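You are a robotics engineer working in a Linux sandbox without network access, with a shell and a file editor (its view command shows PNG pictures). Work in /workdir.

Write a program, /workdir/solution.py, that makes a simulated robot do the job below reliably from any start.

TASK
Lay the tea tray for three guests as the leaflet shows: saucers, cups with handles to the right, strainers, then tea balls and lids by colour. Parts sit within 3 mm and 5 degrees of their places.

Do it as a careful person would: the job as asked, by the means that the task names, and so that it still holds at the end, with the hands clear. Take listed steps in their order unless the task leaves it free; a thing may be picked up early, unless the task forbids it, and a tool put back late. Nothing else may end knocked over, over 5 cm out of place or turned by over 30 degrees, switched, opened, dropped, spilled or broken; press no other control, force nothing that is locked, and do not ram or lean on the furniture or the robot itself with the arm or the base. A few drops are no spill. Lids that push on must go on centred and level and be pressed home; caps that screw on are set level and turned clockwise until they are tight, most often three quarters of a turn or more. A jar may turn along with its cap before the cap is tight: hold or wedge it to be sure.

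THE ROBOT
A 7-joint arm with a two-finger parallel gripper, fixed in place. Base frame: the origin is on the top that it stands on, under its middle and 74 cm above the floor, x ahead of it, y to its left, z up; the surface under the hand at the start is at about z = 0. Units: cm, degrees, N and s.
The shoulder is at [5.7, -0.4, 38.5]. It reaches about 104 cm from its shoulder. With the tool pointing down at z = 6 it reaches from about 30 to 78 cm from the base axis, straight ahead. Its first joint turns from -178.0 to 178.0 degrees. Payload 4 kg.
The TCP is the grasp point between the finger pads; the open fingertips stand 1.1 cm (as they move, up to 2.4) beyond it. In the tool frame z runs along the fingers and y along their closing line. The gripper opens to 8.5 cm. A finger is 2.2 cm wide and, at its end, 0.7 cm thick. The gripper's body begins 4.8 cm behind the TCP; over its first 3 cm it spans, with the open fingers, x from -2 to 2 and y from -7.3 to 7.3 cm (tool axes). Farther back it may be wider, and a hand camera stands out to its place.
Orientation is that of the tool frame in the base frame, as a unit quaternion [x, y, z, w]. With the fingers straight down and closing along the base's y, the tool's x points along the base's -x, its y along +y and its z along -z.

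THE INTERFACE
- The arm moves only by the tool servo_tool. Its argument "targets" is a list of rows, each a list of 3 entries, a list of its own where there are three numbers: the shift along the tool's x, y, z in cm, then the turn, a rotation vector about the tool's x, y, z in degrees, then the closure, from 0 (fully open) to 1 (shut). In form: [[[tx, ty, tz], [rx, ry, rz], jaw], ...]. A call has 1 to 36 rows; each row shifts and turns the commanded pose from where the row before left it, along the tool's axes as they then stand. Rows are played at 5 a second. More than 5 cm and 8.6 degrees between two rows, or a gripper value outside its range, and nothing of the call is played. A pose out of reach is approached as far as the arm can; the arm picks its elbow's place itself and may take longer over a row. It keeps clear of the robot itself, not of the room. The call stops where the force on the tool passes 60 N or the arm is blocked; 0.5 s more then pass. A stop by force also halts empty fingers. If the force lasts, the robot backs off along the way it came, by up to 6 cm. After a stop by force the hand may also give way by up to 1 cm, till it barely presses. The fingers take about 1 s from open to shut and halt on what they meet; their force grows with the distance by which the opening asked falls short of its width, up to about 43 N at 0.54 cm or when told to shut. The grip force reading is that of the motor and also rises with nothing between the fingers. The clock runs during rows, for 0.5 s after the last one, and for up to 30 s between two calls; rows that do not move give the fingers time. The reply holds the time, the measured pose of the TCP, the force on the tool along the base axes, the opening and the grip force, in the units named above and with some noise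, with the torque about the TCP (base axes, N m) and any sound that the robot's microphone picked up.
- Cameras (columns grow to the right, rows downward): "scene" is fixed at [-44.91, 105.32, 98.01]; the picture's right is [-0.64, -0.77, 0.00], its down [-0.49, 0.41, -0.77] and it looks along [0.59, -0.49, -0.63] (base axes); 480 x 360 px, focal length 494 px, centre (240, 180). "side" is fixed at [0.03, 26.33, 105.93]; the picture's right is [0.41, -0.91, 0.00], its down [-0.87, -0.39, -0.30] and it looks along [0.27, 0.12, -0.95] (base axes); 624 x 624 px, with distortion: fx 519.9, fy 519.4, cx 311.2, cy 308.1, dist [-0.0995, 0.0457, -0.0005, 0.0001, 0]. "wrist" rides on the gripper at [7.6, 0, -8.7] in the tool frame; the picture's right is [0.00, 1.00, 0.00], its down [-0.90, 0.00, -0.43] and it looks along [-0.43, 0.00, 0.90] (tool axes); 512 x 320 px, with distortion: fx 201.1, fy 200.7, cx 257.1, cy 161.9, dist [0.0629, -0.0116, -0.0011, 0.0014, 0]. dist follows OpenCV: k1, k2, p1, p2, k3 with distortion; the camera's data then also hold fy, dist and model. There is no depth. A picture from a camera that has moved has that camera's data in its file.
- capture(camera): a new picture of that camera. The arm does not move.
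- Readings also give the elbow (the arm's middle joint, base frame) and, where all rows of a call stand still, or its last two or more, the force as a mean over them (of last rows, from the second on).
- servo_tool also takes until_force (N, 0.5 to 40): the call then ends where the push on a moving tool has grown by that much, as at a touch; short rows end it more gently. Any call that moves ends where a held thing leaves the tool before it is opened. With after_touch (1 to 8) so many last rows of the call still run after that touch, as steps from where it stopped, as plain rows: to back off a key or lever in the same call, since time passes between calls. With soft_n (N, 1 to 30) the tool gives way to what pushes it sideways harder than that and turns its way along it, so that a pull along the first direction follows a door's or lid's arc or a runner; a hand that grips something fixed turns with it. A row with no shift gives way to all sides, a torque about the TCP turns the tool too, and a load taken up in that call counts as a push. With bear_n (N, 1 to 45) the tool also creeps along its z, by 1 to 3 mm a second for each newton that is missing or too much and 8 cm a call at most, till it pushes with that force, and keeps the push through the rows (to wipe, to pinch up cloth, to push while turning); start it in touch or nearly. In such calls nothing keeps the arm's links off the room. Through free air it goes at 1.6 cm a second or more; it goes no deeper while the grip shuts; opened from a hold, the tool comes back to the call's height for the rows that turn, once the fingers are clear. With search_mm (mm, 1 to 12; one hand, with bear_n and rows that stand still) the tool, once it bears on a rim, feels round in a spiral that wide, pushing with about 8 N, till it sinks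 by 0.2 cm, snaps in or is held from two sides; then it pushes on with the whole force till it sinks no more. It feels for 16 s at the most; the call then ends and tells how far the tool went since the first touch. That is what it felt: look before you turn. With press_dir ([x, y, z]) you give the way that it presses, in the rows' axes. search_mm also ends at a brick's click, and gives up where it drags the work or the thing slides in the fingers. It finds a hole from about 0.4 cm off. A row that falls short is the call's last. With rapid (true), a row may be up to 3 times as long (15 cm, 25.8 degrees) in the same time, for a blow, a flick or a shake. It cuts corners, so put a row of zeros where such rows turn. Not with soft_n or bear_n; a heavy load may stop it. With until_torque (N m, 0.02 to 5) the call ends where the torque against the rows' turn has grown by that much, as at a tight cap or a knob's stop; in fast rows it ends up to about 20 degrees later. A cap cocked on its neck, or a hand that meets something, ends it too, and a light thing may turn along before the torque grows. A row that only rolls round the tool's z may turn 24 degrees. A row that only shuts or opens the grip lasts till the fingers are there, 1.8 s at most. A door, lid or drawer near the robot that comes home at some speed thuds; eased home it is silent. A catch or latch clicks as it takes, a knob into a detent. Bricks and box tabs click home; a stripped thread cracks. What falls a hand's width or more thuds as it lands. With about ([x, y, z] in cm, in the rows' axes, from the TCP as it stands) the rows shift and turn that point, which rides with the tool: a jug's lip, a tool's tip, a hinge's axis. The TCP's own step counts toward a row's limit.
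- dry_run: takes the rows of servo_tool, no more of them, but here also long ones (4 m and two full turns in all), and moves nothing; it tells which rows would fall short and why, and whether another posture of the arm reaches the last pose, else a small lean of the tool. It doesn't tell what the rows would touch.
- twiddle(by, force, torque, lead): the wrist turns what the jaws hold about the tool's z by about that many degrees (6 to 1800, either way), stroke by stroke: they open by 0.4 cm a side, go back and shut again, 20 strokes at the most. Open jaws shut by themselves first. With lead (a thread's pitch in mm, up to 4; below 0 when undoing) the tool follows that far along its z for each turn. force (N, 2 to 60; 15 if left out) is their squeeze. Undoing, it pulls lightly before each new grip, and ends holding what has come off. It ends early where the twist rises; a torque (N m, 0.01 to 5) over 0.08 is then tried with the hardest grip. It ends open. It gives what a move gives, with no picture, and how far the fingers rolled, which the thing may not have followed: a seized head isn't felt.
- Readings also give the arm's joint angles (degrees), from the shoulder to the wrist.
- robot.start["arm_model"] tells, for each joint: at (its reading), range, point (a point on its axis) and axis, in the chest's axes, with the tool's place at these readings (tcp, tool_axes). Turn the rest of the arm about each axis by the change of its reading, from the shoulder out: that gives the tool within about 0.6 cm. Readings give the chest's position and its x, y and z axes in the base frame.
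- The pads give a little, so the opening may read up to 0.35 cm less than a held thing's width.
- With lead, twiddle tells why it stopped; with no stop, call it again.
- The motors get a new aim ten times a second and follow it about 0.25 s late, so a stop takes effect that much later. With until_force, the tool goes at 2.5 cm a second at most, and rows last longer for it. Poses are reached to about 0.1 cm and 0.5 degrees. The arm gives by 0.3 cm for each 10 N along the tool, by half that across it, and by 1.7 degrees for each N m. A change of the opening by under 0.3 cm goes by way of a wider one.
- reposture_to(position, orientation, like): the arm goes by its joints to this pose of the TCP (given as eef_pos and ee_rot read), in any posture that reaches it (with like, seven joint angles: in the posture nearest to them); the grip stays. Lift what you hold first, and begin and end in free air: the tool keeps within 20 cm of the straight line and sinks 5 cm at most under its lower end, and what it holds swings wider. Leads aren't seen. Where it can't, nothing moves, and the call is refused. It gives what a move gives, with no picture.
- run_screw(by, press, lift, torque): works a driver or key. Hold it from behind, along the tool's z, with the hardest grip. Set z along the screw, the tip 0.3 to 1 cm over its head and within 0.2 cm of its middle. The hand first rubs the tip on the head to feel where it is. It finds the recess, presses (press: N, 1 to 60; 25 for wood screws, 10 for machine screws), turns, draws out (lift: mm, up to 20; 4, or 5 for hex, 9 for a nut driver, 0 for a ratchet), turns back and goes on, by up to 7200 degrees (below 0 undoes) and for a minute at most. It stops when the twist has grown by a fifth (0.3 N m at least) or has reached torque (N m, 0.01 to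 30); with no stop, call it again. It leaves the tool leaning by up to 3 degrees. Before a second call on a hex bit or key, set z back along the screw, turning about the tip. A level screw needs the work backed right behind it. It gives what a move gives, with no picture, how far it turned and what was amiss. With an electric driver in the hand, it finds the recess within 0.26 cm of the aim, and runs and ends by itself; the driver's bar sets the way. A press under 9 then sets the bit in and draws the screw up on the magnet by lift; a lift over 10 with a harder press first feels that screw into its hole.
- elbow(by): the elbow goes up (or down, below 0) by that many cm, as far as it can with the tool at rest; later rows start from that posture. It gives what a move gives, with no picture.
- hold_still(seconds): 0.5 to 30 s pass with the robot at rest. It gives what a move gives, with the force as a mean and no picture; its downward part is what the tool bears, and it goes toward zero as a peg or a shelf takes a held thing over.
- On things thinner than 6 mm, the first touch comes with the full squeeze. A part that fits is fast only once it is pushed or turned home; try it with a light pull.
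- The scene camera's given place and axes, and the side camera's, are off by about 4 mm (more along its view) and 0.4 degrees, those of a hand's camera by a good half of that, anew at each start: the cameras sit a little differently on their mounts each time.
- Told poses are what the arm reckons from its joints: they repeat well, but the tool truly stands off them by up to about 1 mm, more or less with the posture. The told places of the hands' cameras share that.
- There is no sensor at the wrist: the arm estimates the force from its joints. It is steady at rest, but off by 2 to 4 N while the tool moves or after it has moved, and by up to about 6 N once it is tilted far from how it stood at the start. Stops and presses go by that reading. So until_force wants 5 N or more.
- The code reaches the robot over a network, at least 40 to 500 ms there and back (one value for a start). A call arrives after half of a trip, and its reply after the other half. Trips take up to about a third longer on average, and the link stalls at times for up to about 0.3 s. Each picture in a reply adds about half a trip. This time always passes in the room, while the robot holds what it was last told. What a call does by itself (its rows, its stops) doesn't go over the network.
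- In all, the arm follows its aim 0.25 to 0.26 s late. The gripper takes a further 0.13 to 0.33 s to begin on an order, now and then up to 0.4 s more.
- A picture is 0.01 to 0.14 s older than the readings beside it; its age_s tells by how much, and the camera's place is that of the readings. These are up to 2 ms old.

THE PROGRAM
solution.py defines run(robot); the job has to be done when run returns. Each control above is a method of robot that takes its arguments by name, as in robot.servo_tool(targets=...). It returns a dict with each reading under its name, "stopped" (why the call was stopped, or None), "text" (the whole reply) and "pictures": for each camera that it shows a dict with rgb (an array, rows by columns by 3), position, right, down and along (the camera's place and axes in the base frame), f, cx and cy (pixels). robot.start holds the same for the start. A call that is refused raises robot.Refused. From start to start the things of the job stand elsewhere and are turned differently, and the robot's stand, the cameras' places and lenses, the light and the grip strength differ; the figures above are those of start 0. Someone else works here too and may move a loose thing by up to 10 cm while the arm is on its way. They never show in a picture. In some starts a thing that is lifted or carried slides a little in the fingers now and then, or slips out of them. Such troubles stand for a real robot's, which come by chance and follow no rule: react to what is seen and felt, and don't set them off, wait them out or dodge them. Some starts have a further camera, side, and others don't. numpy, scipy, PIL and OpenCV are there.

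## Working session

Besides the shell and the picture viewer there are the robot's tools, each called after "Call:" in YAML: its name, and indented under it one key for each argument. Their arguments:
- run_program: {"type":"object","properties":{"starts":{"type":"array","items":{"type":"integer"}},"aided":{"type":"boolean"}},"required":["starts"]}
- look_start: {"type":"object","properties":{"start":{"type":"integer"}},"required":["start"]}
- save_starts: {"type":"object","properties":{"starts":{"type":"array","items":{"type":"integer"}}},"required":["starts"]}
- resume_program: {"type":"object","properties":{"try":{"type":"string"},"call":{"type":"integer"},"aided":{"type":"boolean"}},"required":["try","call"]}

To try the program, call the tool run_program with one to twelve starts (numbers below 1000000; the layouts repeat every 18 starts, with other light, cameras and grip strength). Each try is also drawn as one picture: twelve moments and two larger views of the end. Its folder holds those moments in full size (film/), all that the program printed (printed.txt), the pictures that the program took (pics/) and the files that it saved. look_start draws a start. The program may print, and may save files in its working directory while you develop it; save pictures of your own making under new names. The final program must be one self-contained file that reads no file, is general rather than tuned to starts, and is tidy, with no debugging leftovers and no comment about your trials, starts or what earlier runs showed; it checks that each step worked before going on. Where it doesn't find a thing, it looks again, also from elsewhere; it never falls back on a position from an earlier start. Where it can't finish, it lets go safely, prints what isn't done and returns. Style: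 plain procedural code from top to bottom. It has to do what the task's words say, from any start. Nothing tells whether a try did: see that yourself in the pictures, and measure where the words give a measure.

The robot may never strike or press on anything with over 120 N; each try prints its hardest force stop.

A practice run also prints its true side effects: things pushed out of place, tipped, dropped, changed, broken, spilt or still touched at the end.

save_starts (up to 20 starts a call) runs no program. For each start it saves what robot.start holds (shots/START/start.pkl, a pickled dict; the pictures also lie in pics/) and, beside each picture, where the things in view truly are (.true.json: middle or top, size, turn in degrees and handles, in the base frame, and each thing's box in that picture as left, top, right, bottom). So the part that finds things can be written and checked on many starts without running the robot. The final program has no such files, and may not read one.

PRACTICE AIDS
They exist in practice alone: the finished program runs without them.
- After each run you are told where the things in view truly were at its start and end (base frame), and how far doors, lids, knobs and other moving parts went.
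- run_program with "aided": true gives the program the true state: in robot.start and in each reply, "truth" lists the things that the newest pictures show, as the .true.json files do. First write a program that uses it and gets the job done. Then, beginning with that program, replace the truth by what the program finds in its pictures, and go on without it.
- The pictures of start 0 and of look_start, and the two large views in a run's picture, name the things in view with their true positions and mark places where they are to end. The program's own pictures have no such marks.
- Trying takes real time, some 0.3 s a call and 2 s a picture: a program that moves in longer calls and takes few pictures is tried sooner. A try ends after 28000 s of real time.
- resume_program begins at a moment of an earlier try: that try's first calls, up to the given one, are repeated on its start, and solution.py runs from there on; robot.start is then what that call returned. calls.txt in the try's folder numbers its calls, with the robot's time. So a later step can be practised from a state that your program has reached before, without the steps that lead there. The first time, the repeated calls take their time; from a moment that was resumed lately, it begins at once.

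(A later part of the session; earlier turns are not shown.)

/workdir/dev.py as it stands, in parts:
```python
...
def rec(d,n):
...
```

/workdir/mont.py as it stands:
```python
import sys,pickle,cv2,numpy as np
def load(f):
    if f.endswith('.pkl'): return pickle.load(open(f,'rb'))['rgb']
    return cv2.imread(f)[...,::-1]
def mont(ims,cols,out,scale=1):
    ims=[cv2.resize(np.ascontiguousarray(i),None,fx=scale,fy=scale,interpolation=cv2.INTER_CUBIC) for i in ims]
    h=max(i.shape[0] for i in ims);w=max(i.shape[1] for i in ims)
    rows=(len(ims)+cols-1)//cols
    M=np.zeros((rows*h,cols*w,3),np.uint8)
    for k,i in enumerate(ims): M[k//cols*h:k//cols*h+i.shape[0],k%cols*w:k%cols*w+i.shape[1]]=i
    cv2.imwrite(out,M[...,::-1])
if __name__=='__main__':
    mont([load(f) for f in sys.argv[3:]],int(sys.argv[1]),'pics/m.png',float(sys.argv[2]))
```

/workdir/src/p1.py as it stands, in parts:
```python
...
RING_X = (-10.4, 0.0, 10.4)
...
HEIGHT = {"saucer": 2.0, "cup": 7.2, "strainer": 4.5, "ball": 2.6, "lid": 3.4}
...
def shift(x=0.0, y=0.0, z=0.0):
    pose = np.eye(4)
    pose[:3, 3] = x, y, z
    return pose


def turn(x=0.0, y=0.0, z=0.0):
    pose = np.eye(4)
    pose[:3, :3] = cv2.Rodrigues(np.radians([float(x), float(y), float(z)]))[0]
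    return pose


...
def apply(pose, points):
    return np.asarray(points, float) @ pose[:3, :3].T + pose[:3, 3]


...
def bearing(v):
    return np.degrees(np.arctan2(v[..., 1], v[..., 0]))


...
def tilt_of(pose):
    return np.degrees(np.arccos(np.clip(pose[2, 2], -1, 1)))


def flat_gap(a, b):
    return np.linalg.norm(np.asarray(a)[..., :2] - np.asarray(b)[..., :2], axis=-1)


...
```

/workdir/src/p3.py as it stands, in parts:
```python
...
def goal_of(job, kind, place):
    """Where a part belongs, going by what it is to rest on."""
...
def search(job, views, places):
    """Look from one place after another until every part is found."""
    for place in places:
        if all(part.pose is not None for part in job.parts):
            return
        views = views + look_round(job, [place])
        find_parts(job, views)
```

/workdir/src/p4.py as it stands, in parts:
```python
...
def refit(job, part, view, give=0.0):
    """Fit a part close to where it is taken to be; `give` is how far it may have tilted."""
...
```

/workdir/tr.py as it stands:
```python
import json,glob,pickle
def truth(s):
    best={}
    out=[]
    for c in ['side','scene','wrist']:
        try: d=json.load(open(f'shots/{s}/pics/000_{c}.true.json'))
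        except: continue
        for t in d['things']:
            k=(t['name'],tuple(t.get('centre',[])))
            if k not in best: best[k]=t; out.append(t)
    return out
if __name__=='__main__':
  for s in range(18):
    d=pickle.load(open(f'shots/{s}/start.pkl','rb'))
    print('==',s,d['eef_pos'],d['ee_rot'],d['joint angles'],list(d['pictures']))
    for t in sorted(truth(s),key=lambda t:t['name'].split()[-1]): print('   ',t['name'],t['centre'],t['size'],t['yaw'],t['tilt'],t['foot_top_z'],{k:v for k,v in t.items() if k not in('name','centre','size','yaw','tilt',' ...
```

```bash
cd /workdir && cat src/p5.py && cat src/devlog.py
```

```text
# ---------------------------------------------------------------- when a part is awkward or lost

# Grasps across a cup or strainer that is not upright: leans, and heights from the rim down.
STEEP_LEANS, STEEP_DEPTHS = (45, 57, 70, 90, 125, -125), (-0.2, 0.6, 1.4, 2.7)
SPARE_PLACES = level_grid(np.arange(-8, 35, 3), np.arange(-16, 5, 3)).reshape(-1, 3)  # on the mat


def spare_places(job, part):
    """The roomiest free places on the mat."""
    places = apply(job.room, SPARE_PLACES + MAT_TOP * UP)
    room = distance(tray_solids(job) + solids_of(resting(job, part)), places + 1.5 * UP, 12)
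    order = np.argsort(-room)[:14]
    return places[order][room[order] > min(RADIUS[part.kind] + 3.5, room.max() - 0.1)]


def rest_for(kind, hold, lying):
    """A part's pose on the ground at the origin: upright, or on its side under the hand."""
    if not lying:
        return np.eye(4)
    down = np.cross(hold[:3, 1], UP)
    rest = turn(y=90) @ turn(z=-bearing(down * np.sign(down @ hold[:3, 2] + 1e-9)))
    rest = shift(*-middle(kind, rest)) @ rest
    return shift(z=-part_balls(kind, rest)[:, 2].min()) @ rest


def choose_spare_place(job, part, holds):
    """For each grasp the best pose on a spare place, and its cost. Upright is best."""
    places = np.array([shift(*place) @ SPINS[::5] for place in spare_places(job, part)])
    goals, costs = [], []
    for lying in (False, True) if part.kind in RIMS else (False,):
        goals.append(places.reshape(-1, 1, 4, 4) @ [rest_for(part.kind, hold, lying) for hold in holds])
        outward = (unit(goals[-1][..., :2, 3] - SHOULDER[:2]) * goals[-1][..., :2, 2]).sum(-1)
        # A part that lies with its mouth to the robot is the easiest to stand up.
        costs.append(effort(job, part, goals[-1], holds) + lying * (4 + outward))
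    goals, costs = np.concatenate(goals), np.concatenate(costs)
    return goals[costs.argmin(0), np.arange(len(holds))], costs.min(0)


def put_away(job):
    """Set the held part down on a spare place."""
    (goal,), (cost,) = choose_spare_place(job, job.held, inverse(job.grip)[None])
    if cost >= 10:
        raise Trouble(f"there is no room to set the {name_of(job.held)} down")
    travel(job, clear_above(job, goal @ inverse(job.grip), 2))
    see_held(job)
    move(job, shift(z=1.5) @ goal @ inverse(job.grip), 1)
    lower(job, goal @ inverse(job.grip), 1.0)
    let_go(job)


def set_aside(job, part):
    """Stand a part on a spare place, or failing that lay it there so that it can be stood up."""
    grasps, cost = usual_grasps(part.kind)
    if tilt_of(part.pose) > LYING and part.kind in RIMS:
        grasps = np.array([SPINS @ grasp(part.kind, lean, HEIGHT[part.kind] - depth, 0.9)
                           for lean in STEEP_LEANS for depth in STEEP_DEPTHS])
        cost = 0
    cost = cost + effort(job, part, part.pose, grasps)
    holds, cost = grasps[np.arange(len(grasps)), cost.argmin(1)], cost.min(1)
    holds, cost = holds[cost < 10], cost[cost < 10]
    if len(holds):
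        cost = cost + choose_spare_place(job, part, holds)[1]
    if not (cost < 10).any():
        raise Trouble(f"the hand cannot get at the {name_of(part)}")
    hover(job, part, holds[cost.argmin()])
    part.place = None
    take(job, part, holds[cost.argmin()])
    put_away(job)


def review(job, views):
    """Follow every part that the pictures show shifted, and forget those that they do not show."""
    sound = set()  # where the top of a stack is in its place, so is the rest
    for part in sorted(resting(job), key=lambda part: -part.pose[2, 3]):
        if part.place in sound:
            continue
        twist = 3 if part.kind == "cup" else STIFF
        found = fit(part, part.pose, views, [0.4, 0.4, 0.05, 0.5, 0.5, twist], (5, 3, 2),
                    blockers_for(job, part, part.pose), swing_to(UP, part.pose[:3, 2]))
        shifted = flat_gap(found.pose[:3, 3], part.pose[:3, 3]) > 0.35
        if found.seen > 0.6 and found.score < 0.4:
            part.pose = part.place = None
        elif found.seen > 0.6 and found.score > 0.7 and shifted:
            part.pose, part.place = found.pose, part.place if part.kind == "ball" else None
        elif believed(found) and part.place is not None and part.kind != "ball":
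            sound.add(part.place)


def look_again(job):
    """Get clear, see what still is where it was, and find the rest."""
    if job.held:
        with suppress(Trouble):
            see_held(job)
    if not job.held:
        set_gap(job, min(job.now["finger_gap"] + 1.5, FULL_GAP))
    spot, side = tool_pose(job)[:3, 3] * [1, 1, 0] + 2 * UP, bearing(tool_pose(job)[:3, 0])
    move(job, clear_above(job, tool_pose(job), 4), 1.2)
    if not job.held:
        set_gap(job, FULL_GAP)
    views = [look_from(job, spot, 30, side + swing) for swing in (0, 90)]
    review(job, views)
    find_parts(job, views)
    search(job, views, TRAY_VIEWS[:1] + TABLE_VIEWS + WIDER_VIEWS)


# ---------------------------------------------------------------- the job

def in_the_way(job, part, pose):
    """The highest other part that rests at or over this pose of the part."""
    under = ["ball"] + list(RESTS)[:list(RESTS).index(part.kind)]
    near = [other for other in resting(job, part) if (other.place is None or other.kind not in under)
            and flat_gap(middle(other.kind, other.pose), pose[:3, 3]) < RADIUS[part.kind] + 1
            and middle(other.kind, other.pose)[2] > pose[2, 3] + 0.3]
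    return max(near, key=lambda other: other.pose[2, 3], default=None)


def do_step(job, kind, place, tries):
    """One try at bringing a part of this kind to this place, or at clearing the way for that."""
    goal = goal_of(job, kind, place)
    fitting = [part for part in job.parts if part.kind == kind and part.place is None
               and part.colour in (None, COLOURS[place]) and part.pose is not None]
    part = job.held
    if part and not any(part is other for other in fitting):
        return put_away(job)
    if not part:
        if not fitting:
            raise Trouble(f"no {kind} is to be seen")
        near = [part for part in fitting if flat_gap(part.pose[:3, 3], goal[:3, 3]) < 6]
        hold, cost, part = min(((*choose_grasp(job, part, goal), part) for part in near or fitting),
                               key=lambda plan: plan[1])
        if near and tilt_of(part.pose) < LYING:
            found = refit(job, part, look_from(job, middle(kind, part.pose), 20))
            part.pose = found.pose if believed(found) else part.pose
            if accept(job, part, place, tries):
                return None
        blocker = in_the_way(job, part, part.pose) or in_the_way(job, part, goal)
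        if blocker or cost >= 10 or tilt_of(part.pose) > LYING:
            set_aside(job, blocker or part)
            return look_again(job)
        hover(job, part, hold)
        take(job, part, hold)
    side = choose_side(job, place)
    if side is None or in_the_way(job, part, goal):
        return put_away(job)
    lay(job, place, side)
    return accept(job, part, place, tries)


def next_step(job, tries):
    """The first step in the leaflet's order that is still to be done and can be."""
    for index, kind in enumerate(RESTS):
        for place in range(3):
            ready = all(laid(job, earlier, place) for earlier in list(RESTS)[:index])
            if ready and not laid(job, kind, place) and tries[kind, place] < MOST_TRIES:
                return kind, place
    return None


def lay_all(job):
    """Do step after step, look again after any trouble, and end with a look at the whole tray."""
    tries, troubled, checked = Counter(), False, False
    for _ in range(100):
        step = next_step(job, tries)
        try:
            if troubled:
                troubled = False
                look_again(job)
            elif step:
                tries[step] += 1
                checked = False
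                do_step(job, *step, tries[step] - 1)
            elif checked or job.held:
                return
            else:
                checked = True
                views = look_round(job, LAST_VIEWS)
                review(job, views)
                find_parts(job, views)
        except (Trouble, job.robot.Refused) as trouble:
            print(f"Looking again: {trouble}.")
            troubled = step is not None


def finish(job):
    """Set down what is still held, take the hand clear and tell what is not done."""
    with suppress(Trouble, job.robot.Refused):
        if job.held:
            put_away(job)
    with suppress(Trouble, job.robot.Refused):
        if job.held:
            play(job, paced([tool_pose(job), shift(z=-tool_pose(job)[2, 3]) @ tool_pose(job)], 0.4),
                 until_force=6)
        if job.held:
            let_go(job)
        move(job, shift(z=5) @ tool_pose(job))
    missing = [f"{kind} for the {COLOURS[place]} guest" for kind in RESTS for place in range(3)
               if not laid(job, kind, place)]
    print(f"Not done: {', '.join(missing)}." if missing else "The tray is laid.")


def run(robot):
    parts = [SimpleNamespace(kind=kind, colour=None if kind in ("saucer", "strainer") else colour,
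                             pose=None, place=None, tried=None, refuted=[])
             for kind in BANDS for colour in COLOURS]
    picture = robot.start["pictures"]["wrist"]
    job = SimpleNamespace(robot=robot, now=robot.start, jaw=0.0, held=None, grip=None, parts=parts,
                          grey=grey_of([picture]), leaflet=shift(y=LEAFLET_FOOT) @ turn(x=-LEAFLET_LEAN))
    job.camera_offset = picture["position"] - apply(tool_pose(job), LENS)
    job.mount = job.told_mount = inverse(tool_pose(job)) @ shift(*-job.camera_offset) @ camera_pose(picture)
    try:
        survey(job)
        lay_all(job)
    except (Trouble, robot.Refused) as trouble:
        print(f"Stopped: {trouble}.")
    finish(job)


# ---------------------------------------------------------------- development log
import pickle, time, traceback
np.set_printoptions(precision=2, suppress=True, linewidth=170)
LOG, OUT, STATE = [], open('log.txt', 'w'), {}
def say(*a):
    print(*a, file=OUT); OUT.flush()
def name(p): return f"{p.colour or ''} {p.kind}"
def err(part, pose, things=None):
    things = STATE.get('truth') if things is None else things
    if not things or pose is None: return ''
    c = apply(pose, [1.25 * (part.kind == 'cup'), 0, HEIGHT[part.kind] / 2])
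    ts = [t for t in things if t['name'].split()[-1] == part.kind and (not part.colour or t['name'].startswith(part.colour))]
    if not ts: return 'no truth'
    t = min(ts, key=lambda t: np.linalg.norm(c - t['centre']))
    s = f"err {c - t['centre']} tilt {tilt_of(pose):.1f}/{t['tilt']}"
    return s + (f" yaw {wrap(bearing(pose[:3, 0]) - t['yaw']):.1f}" if part.kind == 'cup' else '')
def look(job):
    reply = job.robot.capture(camera="wrist"); p = dict(reply["pictures"]["wrist"])
    STATE['truth'] = reply.get('truth'); STATE['job'] = job
    p.update(tool=tool_pose(job), truth=reply.get('truth'), gap=job.now["finger_gap"], mount=job.mount, told_mount=job.told_mount, camera_offset=job.camera_offset, grey=job.grey,
             tray=getattr(job, 'tray', None), room=getattr(job, 'room', None), grip=job.grip, leaflet=job.leaflet,
             parts=[(q.kind, q.colour, q.pose, q is job.held) for q in job.parts], places=[q.place for q in job.parts])
    pickle.dump(p, open(f'v{len(LOG):03d}.pkl', 'wb')); LOG.append(0)
    return wrist_view(job, p, job.now["finger_gap"])
def hook(fn, after=None, before=None):
    if fn not in globals(): return
    old = globals()[fn]
    def new(*a, **k):
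        if before: before(*a, **k)
        try: r = old(*a, **k)
        except Trouble as e:
            if not getattr(e, 'said', 0): say(f'!! {fn}: {e}'); e.said = 1
            raise
        if after: after(r, *a, **k)
        return r
    globals()[fn] = new
def fs(r): return f"v{len(LOG) - 1} s{r.score:.2f}/{r.seen:.2f}"
hook('fit', lambda r, *a, **k: (STATE.update(fit0=STATE.get('fit'), fit=r), STATE.setdefault('fits', []).append((a[0].kind, r))))
hook('fit_tray', lambda r, *a, **k: STATE.update(tray=r))
hook('refit', lambda r, job, part, *a, **k: say('  refit', name(part), fs(r), 'd', r.pose[:3, 3] - part.pose[:3, 3], err(part, r.pose)))
hook('see_held', lambda r, job, *a, **k: say('  held', f'v{len(LOG) - 1}', *['%.2f' % f.score for _, f in STATE['fits'][-3:]], 'd', job.grip[:3, 3] - STATE['g'][:3, 3], turn_of(job.grip @ inverse(STATE['g'])).round(1), err(job.held, r.tool @ job.grip), 'gap', job.now['finger_gap'], job.now['grip_force']),
     lambda job, *a, **k: STATE.update(g=job.grip))
hook('see_support', lambda r, job, kind, *a: kind == 'saucer' and say('  tray', fs(STATE['tray']), job.tray[:3, 3], round(bearing(job.tray[:3, 0]), 2)))
hook('hover', None, lambda job, part, hold: say('HOVER', name(part), part.pose[:3, 3].round(1), 'polar', polar(part.pose @ hold).round(), 't', job.now['time']))
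hook('lower', lambda r, job, seat, *a: say('  touch %.2f' % (tool_pose(job)[2, 3] - seat[2, 3]), job.now['force'], polar(tool_pose(job)).round()))
hook('centre', lambda r, job, aim: say('  centre', middle(job.held.kind, tool_pose(job) @ job.grip) - middle(job.held.kind, aim @ job.grip), round(job.now['time'] - STATE['t']), job.now['stopped'] or ''), lambda job, aim: STATE.update(t=job.now['time']))
hook('in_place', lambda r, job, part, place, tries: flat_gap(part.pose[:3, 3], goal_of(job, part.kind, place)[:3, 3]) < 3 and say('  INPLACE' if r else '  !! OFF', name(part), apply(inverse(job.tray), middle(part.kind, part.pose))[:2] - [RING_X[place], 0], 'tilt %.1f' % tilt_of(part.pose), 'yaw %.1f' % wrap(bearing(part.pose[:3, 0]) - bearing(job.tray[:3, 0])) if part.kind == 'cup' else ''))
hook('survey', lambda r, job: say('survey', job.mount[:3, 3] - LENS, turn_of(inverse(job.told_mount) @ job.mount), job.tray[:3, 3], [name(p) for p in job.parts if p.pose is None]))
hook('review', lambda r, job, *a: say('  review lost', [name(p) for p in job.parts if p.pose is None], f'v{len(LOG) - 1}', ' '.join(f'{k[:2]}{f.score:.2f}/{f.seen:.1f}' for k, f in STATE['fits'] if f.seen > .6 and f.score < .7)), lambda *a: STATE.update(fits=[]))
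hook('find_parts', lambda r, job, *a: STATE.get('up') and say('  found', [(name(p), p.pose[:3, 3].round(1).tolist(), err(p, p.pose)) for p in STATE['lost'] if p.pose is not None], f'v{len(LOG) - 1}'), lambda job, *a: STATE.update(lost=[p for p in job.parts if p.pose is None]))
hook('set_aside', None, lambda job, part: say('ASIDE', name(part)))
hook('put_away', None, lambda job: say('  PUTAWAY', name(job.held)))
hook('choose_spare_place', lambda r, job, part, holds: len(holds) == 1 and say('  spare', r[0][0][:3, 3], 'tilt', round(tilt_of(r[0][0])), 'cost', r[1], polar(r[0][0] @ holds[0]).round()))
hook('do_step', None, lambda *a: STATE.update(up=1))
hook('travel'); hook('lay'); hook('take'); hook('look_again')
def watch(job):
    seen = STATE.setdefault('seen', {})
    for t in STATE['truth'] or []:
        if t['name'] in ('saucer', 'tea strainer'): continue
        old = seen.get(t['name']); seen[t['name']] = t['centre']
        busy = STATE.get('busy', [])
        if old and np.linalg.norm(np.subtract(old, t['centre'])) > 0.35 and not any(all(w in t['name'].split()[::2] or w == t['name'].split()[-1] for w in b) for b in busy[-2:]):
            say('  ** MOVED', t['name'], old, t['centre'], t['tilt'], f'v{len(LOG) - 1}')
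hook('look', lambda r, job: watch(job))
hook('take', None, lambda job, part, *a: STATE.setdefault('busy', []).append(name(part).split()))
_run = run
def run(robot):
    t0 = time.process_time()
    try: _run(robot)
    except Exception: say(traceback.format_exc()); print(traceback.format_exc()[-600:])
    job = STATE['job']; pickle.dump(STATE['truth'], open('end.pkl', 'wb')); say('END laid', sum(p.place is not None for p in job.parts), 't', job.now['time'], 'cpu', round(time.process_time() - t0))
```

```bash
cd /workdir && ls runs | tr '\n' ' '; cat lg.sh; cat dev.py | head -80; sh lg.sh 030_start0 | tail -50
```

```text
002_start1 003_start0 004_start10 005_start0 006_start0 007_start0 007_start2 008_start19 008_start20 008_start23 008_start25 008_start27 008_start30 009_start0 010_start0 011_start0 012_start0 012_start22 013_start0 013_start1 013_start3 013_start7 014_start2 015_start2 015_start20 016_start20 016_start38 017_start20 017_start38 018_start1 018_start3 018_start4 018_start6 019_start1 019_start3 019_start4 020_start3 021_start3 022_start2 022_start5 022_start7 022_start9 023_start5 024_start5 025_start5 026_start9 027_start1 027_start14 027_start5 027_start9 028_start9 029_start9 030_start0 030_start4 030_start6 030_start8 for d in $(ls -d runs/$1*); do echo "== $d"; grep -v '^  File\|^ *[~^]*$\|^    try: \|^ plan  s' $d/log.txt | sed 's/stopped in row [0-9]*: //; s/; the commanded pose is now the measured one//; s/the force on the tool changed by as much as was asked/touch/; s/np.float64//g; s/  */ /g'; done
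import pickle,glob,sys,time,json
exec(''.join(open(f'src/{n}.py').read() for n in ('p1','p2','p3','p4','p5') if glob.glob(f'src/{n}.py')))
from mont import mont
from tr import truth
np.set_printoptions(precision=2,suppress=True,linewidth=170)
def seat(job,p,mount=np.eye(4)):
    job.told_mount=inverse(p['tool'])@camera_pose(p);job.told_mount[:3,3]=LENS
    job.camera_offset=np.array(p['position'])-apply(p['tool'],LENS);job.mount=job.told_mount@mount
def load_views(d,s):
    ps=pickle.load(open(d+'/views.pkl','rb'));g=grey_of(ps);vs=[]
    t=[t for t in truth(s%18) if 'tray' in t['name']][0]
    room=shift(*t['centre'][:2])@turn(z=t['yaw'])
    job=SimpleNamespace(held=None,parts=[],room=room,leaflet=shift(y=12)@turn(x=-29),tray=room@shift(z=0.9),grey=g);seat(job,ps[0])
    for p in ps:
        vs.append(wrist_view(job,p,8.5))
    return job,vs
def crop(view,pts3,size=300,pad=1.25,centre=None,gain=1.4,extra=None):
    uv=project(view,pts3);lo,hi=uv.min(0),uv.max(0);c=(lo+hi)/2;k=size/((hi-lo).max()*pad+6)
    im=cv2.warpAffine(view.rgb,np.array([[k,0,size/2-k*c[0]],[0,k,size/2-k*c[1]]]),(size,size),flags=cv2.INTER_CUBIC)
    im=np.clip(im*gain,0,255).astype(np.uint8)
    ok=sample(view.free,uv)>0.99
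    for p,o in zip(uv,ok): cv2.circle(im,tuple(((p-c)*k+size/2).round().astype(int).tolist()),1,(0,255,255) if o else (255,0,255),-1)
    return im
def show(view,kind,pose,size=300):
    return crop(view,apply(pose,outline(view,kind,pose)[0]),size)
def true_parts(things):
    out=[]
    for t in things:
        n=t['name'];k=n.split()[-1]
        if k not in RADIUS: continue
        c=n.split()[0] if n.split()[0] in COLOURS else None
        pose=shift(*t['centre'])@turn(z=t['yaw'] if k=='cup' else 0)@shift(-1.25 if k=='cup' else 0,0,-HEIGHT[k]/2)
        out.append(SimpleNamespace(kind=k,colour=c,pose=pose,place=None,tilt=t['tilt'] if k!='ball' else 0,t=t))
    return out
def calib(job,vs):
    r=fit_tray(job,job.tray,vs,[2,2,.03,3,.3,.3,.4,.4,.4,.4],(6,4,3,2,2));job.tray=r.pose;job.mount=r.mount
    for v in vs:v.pose=v.tool@job.mount
def new_parts():
    return [SimpleNamespace(kind=k,colour=c if k not in('saucer','strainer') else None,pose=None,place=None,refuted=[],tried=None) for k in ('cup','lid','saucer','strainer','ball') for c in COLOURS]
def compare(job,T,vs,brief=False):
    for p in job.parts:
        if p.pose is None: print('  ',p.kind,p.colour,'MISSING');continue
        c=apply(p.pose,[1.25*(p.kind=='cup'),0,HEIGHT[p.kind]/2])
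        q=min([q for q in T if q.kind==p.kind and q.colour==p.colour],key=lambda q:flat_gap(q.t['centre'],c))
        r=fit(p,p.pose,vs,[STIFF]*6,(2,),blockers_for(job,p,p.pose));e=c-q.t['centre']
        dy=round(wrap(bearing(p.pose[:3,0])-q.t['yaw'])) if p.kind=='cup' else 0
        if not brief or np.abs(e).max()>.3 or q.tilt>0 or tilt_of(p.pose)>1 or abs(dy)>3 or r.score<.7 or r.seen<1.2:
            print('  ',p.kind,p.colour,e,'tilt',round(tilt_of(p.pose)),q.tilt,'yaw',dy,'score',round(r.score,2),'seen',round(r.seen,1))
def rec(d,n):
    p=pickle.load(open(f'{d}/v{n:03d}.pkl','rb'))
    job=SimpleNamespace(mount=p['mount'],grey=p['grey'],tray=p['tray'],room=p['room'],grip=p['grip'],held=None,laid={},leaflet=p.get('leaflet',shift(y=12)@turn(x=-29)),now={'finger_gap':p['gap']})
    job.parts=[SimpleNamespace(kind=k,colour=c,pose=q,tried=None,refuted=[]) for k,c,q,h in p['parts']]
    for x,q in zip(job.parts,p.get('places',[None]*15)): x.place=q
    for x,(k,c,q,h) in zip(job.parts,p['parts']):
        if h: job.held=x;x.pose=p['tool']@job.grip
    if 'told_mount' in p: job.told_mount,job.camera_offset=p['told_mount'],p['camera_offset']
    else: seat(job,p,p['mount']);job.camera_offset=job.camera_offset*0
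    v=wrist_view(job,p,p['gap'])
    if job.held: job.held.pose=v.tool@job.grip
    return job,v
def overlay(job,v,k=2,gain=1.3):
    im=cv2.resize(np.clip(v.picture['rgb']*gain,0,255).astype(np.uint8),None,fx=k,fy=k,interpolation=cv2.INTER_CUBIC)
    def dots(w,col,bl=()):
        ok=in_sight(v,w,bl)
        for q in project(v,w)[ok]: cv2.circle(im,tuple(((q+.5)*k-.5).round().astype(int).tolist()),0 if k<2 else 1,col,-1)
    for p in job.parts:
        if p.pose is not None and apply(inverse(v.pose),middle(p.kind,p.pose))[2]>3: dots(apply(p.pose,outline(v,p.kind,p.pose)[0]),(0,255,255),blockers_for(job,p,p.pose))
    if job.tray is not None:
        for x in RING_X: dots(apply(job.tray,circle(RING_RADIUS,RING_HEIGHT,30)+[x,0,0]),(255,0,255))
    return im
 INPLACE green ball [-0.22 0.01] tilt 0.0 
HOVER yellow lid [13.6 39.1 0.3] polar [80. 40. 5. 0. -6. -1.] t 575.8
 refit yellow lid v72 s0.99/1.00 d [-0.07 0.02 -0.05] err [-0.03 0.06 0.1 ] tilt 3.6/3
 held v73 0.96 0.98 0.98 d [-0. 0.01 -0.09] [0. 0. 0.] err [-0.01 0.11 0.2 ] tilt 3.9/3 gap 1.57 42.4
 held v74 0.96 0.96 0.97 d [-0. -0. 0.] [ 0. -0. -0.] err [0.03 0.08 0.09] tilt 0.3/1 gap 1.57 42.7
 refit strainer v74 s0.71/1.00 d [-0.07 0.05 0.05] err [-0.09 0.1 0.09] tilt 0.0/0
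 INPLACE strainer [-0.08 -0.12] tilt 0.0 
 held v75 0.96 0.96 0.97 d [-0. 0.01 -0. ] [ 0. -0. -0.] err [0.04 0.08 0.22] tilt 0.2/1 gap 1.57 42.7
 touch 0.11 [0.1, -1.1, -0.4] [58. 60. 14. 2. -1. -0.]
 centre [-0.04 -0.03 -0.01] 9 
 refit yellow lid v76 s0.87/1.00 d [0.06 0.12 0.05] err [0.03 0.1 0.12] tilt 0.4/0
 INPLACE yellow lid [-0.11 -0.03] tilt 0.4 
HOVER red lid [26.3 27.2 0.9] polar [53. 34. 5. -1. -0. -0.] t 620.4
 refit red lid v77 s0.96/1.00 d [ 0.06 -0.01 0.02] err [0.01 0.02 0.02] tilt 0.0/0
 held v78 0.95 0.95 0.96 d [-0. 0.04 -0.08] [ 0. 0. -0.] err [-0.03 -0.05 0.11] tilt 0.5/0 gap 1.57 43.2
 held v79 0.95 0.96 0.96 d [-0. -0.01 0.03] [ 0. -0. -0.] err [0. 0.07 0.03] tilt 0.4/0 gap 1.57 42.5
 refit strainer v79 s0.57/1.00 d [-0.09 0.06 0.04] err [-0.18 0.07 0.12] tilt 0.0/0
 INPLACE strainer [-0.05 -0.11] tilt 0.0 
 held v80 0.93 0.93 0.94 d [0. 0.02 0.03] [ 0. -0. 0.] err [0.02 0.06 0.08] tilt 0.2/0 gap 1.57 42.7
 touch -0.06 [0.4, -0.6, 0.9] [52. 51. 14. 0. -0. 1.]
 centre [ 0.01 0.01 -0.08] 0 touch; the commanded pose now lies on the row's line, as far along as the tool got
 refit red lid v81 s0.75/1.00 d [0.04 0.19 0.14] err [0.17 0.22 0.24] tilt 2.8/0
 !! OFF red lid [-0.23 0.09] tilt 2.8 
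 refit red lid v82 s0.86/1.00 d [-0.08 -0.09 -0.05] err [0.13 0.05 0.18] tilt 4.0/0
 !! OFF red lid [-0.06 0.05] tilt 4.0 
HOVER red lid [37.5 40.2 9.9] polar [52. 51. 14. 0. 4. 2.] t 659.6
 refit red lid v83 s0.85/1.00 d [0.1 0.1 0.06] err [0.34 0.24 0.23] tilt 7.7/0
 held v84 0.61 0.75 0.78 d [-0.27 0.16 0. ] [-0. 0. 0.] err [0.07 0.11 0.19] tilt 7.8/0 gap 1.6 42.8
 held v85 0.75 0.78 0.90 d [ 0.01 -0. 0.31] [-0.7 4.3 -0. ] err [-0. -0. -0.06] tilt 4.2/7 gap 1.6 42.7
 refit strainer v85 s0.61/1.00 d [-0.03 0.05 0.05] err [-0.16 0.09 0.15] tilt 0.0/0
 INPLACE strainer [-0.07 -0.13] tilt 0.0 
 held v86 0.89 0.89 0.90 d [0. 0.01 0.04] [-0. -0. 0.] err [-0.05 -0.05 -0.11] tilt 0.3/5 gap 1.6 43.1
 touch -0.20 [-0.5, -1.1, -1.2] [52. 52. 14. 0. 1. 4.]
 centre [-0.06 -0. -0.01] 9 
 refit red lid v87 s0.87/1.00 d [-0.07 0.13 -0.02] err [0.03 0. 0.11] tilt 1.1/0
 INPLACE red lid [-0.11 -0.15] tilt 1.1 
HOVER green lid [22.7 50.1 0.9] polar [72. 53. 5. 0. -0. -0.] t 702.1
 refit green lid v88 s0.98/1.00 d [ 0.03 -0.03 0.03] err [-0.04 0.03 0.03] tilt 0.0/0
 held v89 0.98 0.98 0.98 d [-0. 0.04 -0.08] [ 0. 0. -0.] err [-0.05 0.11 0.1 ] tilt 0.0/0 gap 1.57 42.8
 held v90 0.94 0.95 0.95 d [-0. 0. 0.02] [ 0. -0. 0.] err [-0.02 0.04 0.13] tilt 0.0/0 gap 1.57 43.0
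 refit strainer v90 s0.65/1.00 d [-0.03 0.06 0.11] err [-0.05 0.14 0.16] tilt 0.0/0
 INPLACE strainer [-0.12 -0.03] tilt 0.0 
 held v91 0.92 0.93 0.93 d [-0. 0. -0.01] [0. 0. 0.] err [-0.06 0.07 0.08] tilt 0.1/0 gap 1.57 42.9
 touch 0.01 [-1.7, -0.4, -0.1] [43. 43. 14. 1. 0. 0.]
 centre [-0.02 -0.02 0.03] 6 
 refit green lid v92 s0.88/1.00 d [-0.04 0.07 0. ] err [0.04 0.11 0.1 ] tilt 0.6/0
 INPLACE green lid [-0.11 -0.06] tilt 0.6 
 review lost [] v94 
 found [] v94
END laid 15 t 755.3 cpu 26
```

```bash
cd /workdir && cat > t33.py <<'E'
from dev import *
import re
# after-lay fits: level against tilted
for d in sorted(sum([glob.glob(f'runs/{a}*') for a in sys.argv[1:]],[])):
    L=open(d+'/log.txt').read().split('\n')
    print('==',d)
    for i,l in enumerate(L):
        if l.startswith('  refit') and (L[i-1].startswith('  centre') or L[i-1].startswith('  touch')):
            m=re.search(r'refit (\w*) (\w+) v(\d+)',l);col,kind,n=m.group(1) or None,m.group(2),int(m.group(3))
            if kind=='ball': continue
            job,v=rec(d,n)
            p=pickle.load(open(f'{d}/v{n:03d}.pkl','rb'))
            cand=[q for q in job.parts if q.kind==kind and q.colour==col and q.place is None and q.pose is not None]
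            part=min(cand,key=lambda q:flat_gap(q.pose[:3,3],v.tool[:3,3]))
            place=int(np.argmin([flat_gap(part.pose[:3,3],apply(job.tray,[x,0,0])) for x in RING_X]))
            g=goal_of(job,kind,place)
            part.pose=shift(*part.pose[:2,3],g[2,3])@turn(z=bearing(part.pose[:3,0]))
            ts=[t for t in p['truth'] if t['name'].split()[-1]==kind]
            out=[]
            for give in (0,2):
                r=refit(job,part,v,give)
                c=apply(r.pose,[1.25*(kind=='cup'),0,HEIGHT[kind]/2]);t=min(ts,key=lambda t:np.linalg.norm(c-t['centre']))
                out.append(f"{r.score:.2f} {c-t['centre']} t{tilt_of(r.pose):.1f}")
            print(n,kind,*out,'true',t['tilt'],'d',(apply(part.pose,[1.25*(kind=='cup'),0,HEIGHT[kind]/2])-t['centre'])[:2])
E
python3 t33.py 030 027 | sed 's/  */ /g'
```

```text
== runs/027_start1
12 saucer 0.99 [-0.02 0.07 0.08] t0.0 0.99 [-0.02 0.07 0.1 ] t0.2 true 0 d [-0.02 0.01]
17 saucer 0.99 [-0.08 0.03 0.08] t0.0 0.99 [-0.08 0.03 0.11] t0.6 true 0 d [-0.17 0.01]
22 saucer 0.99 [-0.13 0.04 0.1 ] t0.0 0.99 [-0.14 0.04 0.13] t0.5 true 0 d [-0.11 0.01]
27 cup 0.83 [-0.18 0.13 0.04] t0.0 0.83 [-0.2 0.13 0.03] t0.4 true 0 d [-0.15 0.08]
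33 cup 0.90 [-0.11 0.11 0.05] t0.0 0.90 [-0.12 0.1 0.07] t0.3 true 0 d [-0.11 0.06]
38 cup 0.85 [-0.11 0.08 0.03] t0.0 0.87 [-0.13 0.11 0. ] t0.7 true 0 d [-0.09 0.03]
43 strainer 0.84 [-0.08 0.04 0.11] t0.0 0.86 [-0.09 0.06 0.17] t1.1 true 0 d [-0.02 0.05]
48 strainer 0.92 [-0.05 0.02 0.13] t0.0 0.94 [-0.04 0.01 0.15] t0.6 true 0 d [0.01 0.03]
53 strainer 0.97 [-0.11 0.05 0.13] t0.0 0.98 [-0.13 0.05 0.13] t0.6 true 0 d [-0.07 -0.01]
73 lid 0.90 [-0.07 0.02 0.08] t0.0 0.90 [-0.07 0.02 0.08] t0.5 true 0 d [-0.03 -0. ]
79 lid 0.88 [-0.04 0.08 0.12] t0.0 0.88 [-0.03 0.08 0.11] t0.5 true 0 d [0.05 0.1 ]
84 lid 0.74 [-0.1 0.03 0.08] t0.0 0.70 [-0.06 0.07 0.1 ] t1.3 true 0 d [-0.03 -0.02]
89 lid 0.86 [-0.07 0.03 0.11] t0.0 0.86 [-0.07 0.04 0.11] t0.5 true 0 d [0.05 0.04]
== runs/027_start14
19 saucer 0.99 [-0.11 -0.11 -0.02] t0.0 0.99 [-0.11 -0.11 -0.02] t0.3 true 0 d [-0.1 -0.1]
24 saucer 1.00 [-0.04 -0.12 -0.01] t0.0 1.00 [-0.04 -0.12 -0.01] t0.1 true 0 d [-0.13 -0.11]
29 saucer 1.00 [-0.13 -0.11 0. ] t0.0 1.00 [-0.13 -0.11 0. ] t0.0 true 0 d [-0.13 -0.08]
39 cup 0.94 [-0.11 -0.01 -0.04] t0.0 0.94 [-0.12 -0.01 -0.06] t0.2 true 0 d [-0.11 0.01]
44 cup 0.91 [-0.15 0.02 -0.02] t0.0 0.91 [-0.16 0.03 -0.03] t0.1 true 0 d [-0.11 -0.03]
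49 cup 0.90 [-0.07 0.01 -0.03] t0.0 0.91 [-0.11 0.03 -0.06] t0.9 true 0 d [-0.12 0.03]
54 strainer 0.83 [-0.03 0. 0.01] t0.0 0.85 [-0.01 0.03 0.1 ] t0.9 true 0 d [-0.09 -0.09]
60 strainer 0.93 [-0.08 -0.11 0.03] t0.0 0.93 [-0.12 -0.1 0.01] t0.7 true 0 d [-0.18 -0.06]
65 strainer 0.93 [-0.04 -0.02 0.02] t0.0 0.93 [-0.07 -0.05 -0. ] t0.5 true 0 d [-0.09 -0.11]
85 lid 0.87 [0. 0.04 0.04] t0.0 0.87 [0. 0.04 0.01] t0.6 true 0 d [-0.01 -0.03]
91 lid 0.83 [-0.02 0. 0.02] t0.0 0.84 [-0.02 -0.01 -0.01] t0.6 true 0 d [ 0.01 -0.02]
96 lid 0.88 [-0.1 -0.01 0.03] t0.0 0.88 [-0.11 -0.02 0. ] t0.4 true 0 d [-0.05 0. ]
== runs/027_start5
12 saucer 0.99 [0.01 0.08 0.03] t0.0 0.99 [0.01 0.08 0.04] t0.1 true 0 d [-0.05 0.1 ]
17 saucer 0.99 [-0.03 -0.02 0.04] t0.0 1.00 [-0.03 -0.02 0.05] t0.5 true 0 d [-0.1 0.01]
22 saucer 0.99 [-0. -0. 0.06] t0.0 1.00 [-0.01 -0.01 0.07] t0.4 true 0 d [-0.03 0.01]
27 cup 0.92 [-0.06 0.08 0.02] t0.0 0.92 [-0.07 0.09 0. ] t0.3 true 0 d [-0.1 0.13]
32 cup 0.90 [-0.08 0.07 0.02] t0.0 0.90 [-0.08 0.07 0.03] t0.1 true 0 d [-0.16 0.1 ]
37 cup 0.88 [-0.03 0.1 -0. ] t0.0 0.89 [-0.06 0.12 -0.04] t0.5 true 0 d [-0.05 0.1 ]
42 strainer 0.85 [-0.05 0.02 0.07] t0.0 0.86 [-0.04 0.03 0.13] t1.1 true 0 d [-0.1 -0.05]
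48 strainer 0.89 [0.01 0.02 0.05] t0.0 0.91 [0.02 0.04 0.12] t0.9 true 0 d [0.01 0.02]
53 strainer 0.95 [-0.01 0.02 0.07] t0.0 0.96 [-0. 0.02 0.09] t0.6 true 0 d [-0.04 -0.04]
73 lid 0.83 [-0.01 0.05 0.04] t0.0 0.84 [-0.01 0.06 0.04] t0.2 true 0 d [-0.05 0.02]
79 lid 0.79 [0.06 0.09 0.02] t0.0 0.82 [0.09 0.09 0.03] t1.3 true 0 d [0.09 0.13]
84 lid 0.86 [-0. 0.02 0.04] t0.0 0.85 [0. 0.01 0.03] t0.3 true 0 d [-0.01 0.01]
== runs/027_start9
12 saucer 0.99 [-0.09 0.06 0.02] t0.0 0.99 [-0.09 0.06 0.03] t0.1 true 0 d [-0.1 -0.02]
17 saucer 1.00 [-0.04 0.02 0.03] t0.0 1.00 [-0.04 0.02 0.04] t0.3 true 0 d [-0.08 0. ]
22 saucer 0.99 [-0.06 0.02 0.01] t0.0 0.99 [-0.05 0.02 -0. ] t0.3 true 0 d [-0.03 0.02]
27 cup 0.94 [-0.1 0.06 0.01] t0.0 0.95 [-0.11 0.07 0.01] t0.4 true 0 d [-0.11 0.01]
32 cup 0.92 [-0.05 0.13 0.02] t0.0 0.92 [-0.05 0.13 0.03] t0.2 true 0 d [-0.07 0.1 ]
37 cup 0.92 [0. 0.08 0.01] t0.0 0.92 [-0.01 0.09 0.01] t0.2 true 0 d [ 0.01 -0. ]
42 strainer 0.83 [0.01 0.13 0.06] t0.0 0.86 [0.02 0.15 0.14] t0.9 true 0 d [0.02 0.06]
48 strainer 0.90 [-0.05 0.07 0.06] t0.0 0.92 [-0.06 0.05 0.08] t1.1 true 0 d [-0.02 -0.01]
53 strainer 0.84 [-0.07 0.05 0.05] t0.0 0.83 [-0.13 0.07 0. ] t0.8 true 0 d [-0.41 0.24]
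59 strainer 0.91 [-0.04 0.07 0.05] t0.0 0.92 [-0.06 0.06 0.05] t1.0 true 0 d [-0.09 0. ]
79 lid 0.90 [-0.06 0.06 0.03] t0.0 0.91 [-0.06 0.06 -0. ] t0.4 true 0 d [ 0. -0.02]
85 lid 0.81 [0.03 0.11 0.03] t0.0 0.78 [0.05 0.12 0.01] t0.9 true 0 d [0.07 0.03]
90 lid 0.86 [0.01 0.14 0.06] t0.0 0.85 [-0. 0.12 0.02] t0.2 true 0 d [0.04 0.07]
== runs/030_start0
12 saucer 0.98 [-0.08 0.03 0.1 ] t0.0 0.99 [-0.08 0.04 0.13] t0.1 true 0 d [-0.03 0.02]
17 saucer 0.99 [-0.04 0.03 0.1 ] t0.0 0.99 [-0.04 0.03 0.12] t0.5 true 0 d [-0.04 -0.02]
26 saucer 0.98 [-0.05 0.05 0.13] t0.0 0.99 [-0.05 0.05 0.17] t0.4 true 0 d [-0.09 0.1 ]
31 cup 0.91 [-0.11 0.12 0.07] t0.0 0.90 [-0.12 0.12 0.08] t0.1 true 0 d [-0.12 0.07]
36 cup 0.90 [-0.08 0.05 0.06] t0.0 0.90 [-0.09 0.04 0.07] t0.3 true 0 d [-0.12 0.05]
41 cup 0.85 [-0.11 0.12 0.05] t0.0 0.86 [-0.11 0.14 0.06] t0.5 true 0 d [-0.07 0.12]
46 strainer 0.83 [-0. 0.04 0.1 ] t0.0 0.86 [0. 0.06 0.17] t1.0 true 0 d [ 0.06 -0.01]
51 strainer 0.96 [-0.08 0.03 0.12] t0.0 0.97 [-0.08 0.02 0.14] t0.5 true 0 d [-0. -0.03]
56 strainer 0.93 [-0.02 0.09 0.12] t0.0 0.95 [-0.01 0.11 0.15] t0.4 true 0 d [ 0.01 -0.04]
76 lid 0.92 [0.02 0.07 0.08] t0.0 0.87 [0.03 0.1 0.12] t0.4 true 0 d [-0.02 -0.03]
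81 lid 0.74 [0.02 0.09 0.11] t0.0 0.75 [0.17 0.22 0.24] t2.8 true 0 d [ 0.05 -0.01]
87 lid 0.85 [0. 0.01 0.12] t0.0 0.87 [0.03 0. 0.11] t1.1 true 0 d [ 0.06 -0.11]
92 lid 0.88 [0.04 0.09 0.11] t0.0 0.88 [0.04 0.11 0.1 ] t0.6 true 0 d [0.09 0.02]
== runs/030_start4
12 saucer 0.99 [-0.09 -0.06 0.06] t0.0 0.99 [-0.09 -0.06 0.07] t0.2 true 0 d [-0.09 -0.04]
17 saucer 0.99 [-0.07 -0.07 0.06] t0.0 0.99 [-0.07 -0.07 0.07] t0.5 true 0 d [-0.01 -0.06]
22 saucer 0.99 [-0.09 -0.06 0.07] t0.0 0.99 [-0.09 -0.06 0.09] t0.3 true 0 d [-0.14 -0.03]
27 cup 0.84 [-0.18 0.03 0.01] t0.0 0.84 [-0.2 0.03 -0.01] t0.3 true 0 d [-0.14 0.09]
32 cup 0.90 [-0.11 0.03 0.01] t0.0 0.90 [-0.13 0.02 0.01] t0.4 true 0 d [-0.14 0.03]
37 cup 0.87 [-0.15 -0.03 0.01] t0.0 0.89 [-0.17 0. -0.03] t0.6 true 0 d [-0.17 -0.08]
42 strainer 0.80 [-0.05 -0.05 0.06] t0.0 0.84 [-0.07 -0.04 0.11] t1.8 true 0 d [-0.01 -0.03]
47 strainer 0.85 [-0.1 -0.05 0.08] t0.0 0.89 [-0.12 -0.05 0.13] t1.7 true 0 d [-0.1 -0.04]
52 strainer 0.94 [-0.1 -0.06 0.11] t0.0 0.95 [-0.09 -0.05 0.13] t0.4 true 0 d [-0.1 -0.11]
79 lid 0.95 [-0.09 -0.14 -0. ] t0.0 0.95 [-0.09 -0.14 0.01] t0.3 true 0 d [-0.04 -0.01]
84 lid 0.81 [-0.08 -0.02 0.05] t0.0 0.77 [-0.06 0.02 0.07] t1.0 true 0 d [-0.13 -0.03]
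89 lid 0.87 [-0.02 0.02 0.09] t0.0 0.87 [-0.03 0.02 0.08] t0.5 true 0 d [-0.03 0.09]
== runs/030_start6
12 saucer 0.99 [-0.02 -0.05 0.08] t0.0 0.99 [-0.02 -0.05 0.11] t0.2 true 0 d [-0.01 -0.02]
17 saucer 0.99 [-0.06 -0.06 0.07] t0.0 1.00 [-0.06 -0.06 0.08] t0.3 true 0 d [-0.04 -0.03]
22 saucer 0.99 [-0.07 -0.08 0.09] t0.0 0.99 [-0.07 -0.08 0.12] t0.2 true 0 d [-0.07 -0.02]
27 cup 0.93 [-0.15 0. 0.06] t0.0 0.93 [-0.15 0.01 0.06] t0.1 true 0 d [-0.12 0.03]
32 cup 0.91 [-0.11 -0.04 0.06] t0.0 0.91 [-0.12 -0.05 0.07] t0.3 true 0 d [-0.12 0.02]
37 cup 0.87 [-0.06 -0.01 0.05] t0.0 0.88 [-0.08 0. 0.05] t0.7 true 0 d [-0.01 0.01]
42 strainer 0.90 [ 0.01 -0.12 0.12] t0.0 0.93 [-0.01 -0.12 0.16] t1.4 true 0 d [-0. -0.12]
47 strainer 0.79 [ 0.01 -0.01 0.09] t0.0 0.81 [ 0.02 -0.05 0.09] t0.8 true 0 d [ 0.01 -0.03]
52 strainer 0.93 [-0.02 -0.1 0.11] t0.0 0.95 [-0.04 -0.12 0.11] t0.7 true 0 d [ 0.03 -0.03]
72 lid 0.92 [ 0.02 -0.12 0.09] t0.0 0.93 [ 0.02 -0.12 0.07] t0.4 true 0 d [-0.02 -0.12]
77 lid 0.80 [-0.05 -0.04 0.1 ] t0.0 0.80 [-0.04 -0.03 0.09] t0.6 true 0 d [-0.11 -0.05]
82 lid 0.94 [-0.03 -0.08 0.1 ] t0.0 0.93 [-0.03 -0.08 0.1 ] t0.2 true 0 d [-0.1 -0.06]
== runs/030_start8
12 saucer 0.98 [-0.08 0.02 0.09] t0.0 0.99 [-0.08 0.02 0.11] t0.2 true 0 d [-0.09 0.03]
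17 saucer 0.98 [-0.03 0.03 0.1 ] t0.0 0.99 [-0.02 0.03 0.13] t1.0 true 0 d [-0.02 0.06]
22 saucer 0.98 [-0.05 0.01 0.11] t0.0 0.99 [-0.06 0.02 0.15] t0.5 true 0 d [ 0. -0.01]
27 cup 0.90 [-0.11 0.11 0.07] t0.0 0.90 [-0.11 0.1 0.08] t0.1 true 0 d [-0.16 -0.01]
32 cup 0.90 [-0.01 0.08 0.04] t0.0 0.90 [-0.02 0.08 0.04] t0.2 true 0 d [-0.02 0.05]
37 cup 0.82 [-0.07 0.09 0.04] t0.0 0.83 [-0.07 0.12 0.02] t0.5 true 0 d [-0.04 0.04]
42 strainer 0.86 [-0.07 0.03 0.11] t0.0 0.88 [-0.06 0.05 0.17] t0.9 true 0 d [-0.08 -0.03]
47 strainer 0.88 [-0.05 0. 0.09] t0.0 0.91 [-0.03 0.02 0.16] t1.0 true 0 d [-0.02 -0.03]
52 strainer 0.96 [-0.07 -0.01 0.11] t0.0 0.98 [-0.12 0.03 0.07] t1.1 true 0 d [-0.05 -0.03]
72 lid 0.88 [-0.02 0.01 0.08] t0.0 0.87 [-0.02 0. 0.09] t0.4 true 0 d [0.03 0. ]
77 lid 0.84 [-0.08 0. 0.07] t0.0 0.84 [-0.09 -0.01 0.05] t0.7 true 0 d [-0.02 0. ]
82 lid 0.82 [-0.04 0.04 0.11] t0.0 0.82 [-0.05 0.04 0.1 ] t0.2 true 0 d [0. 0.03]
```

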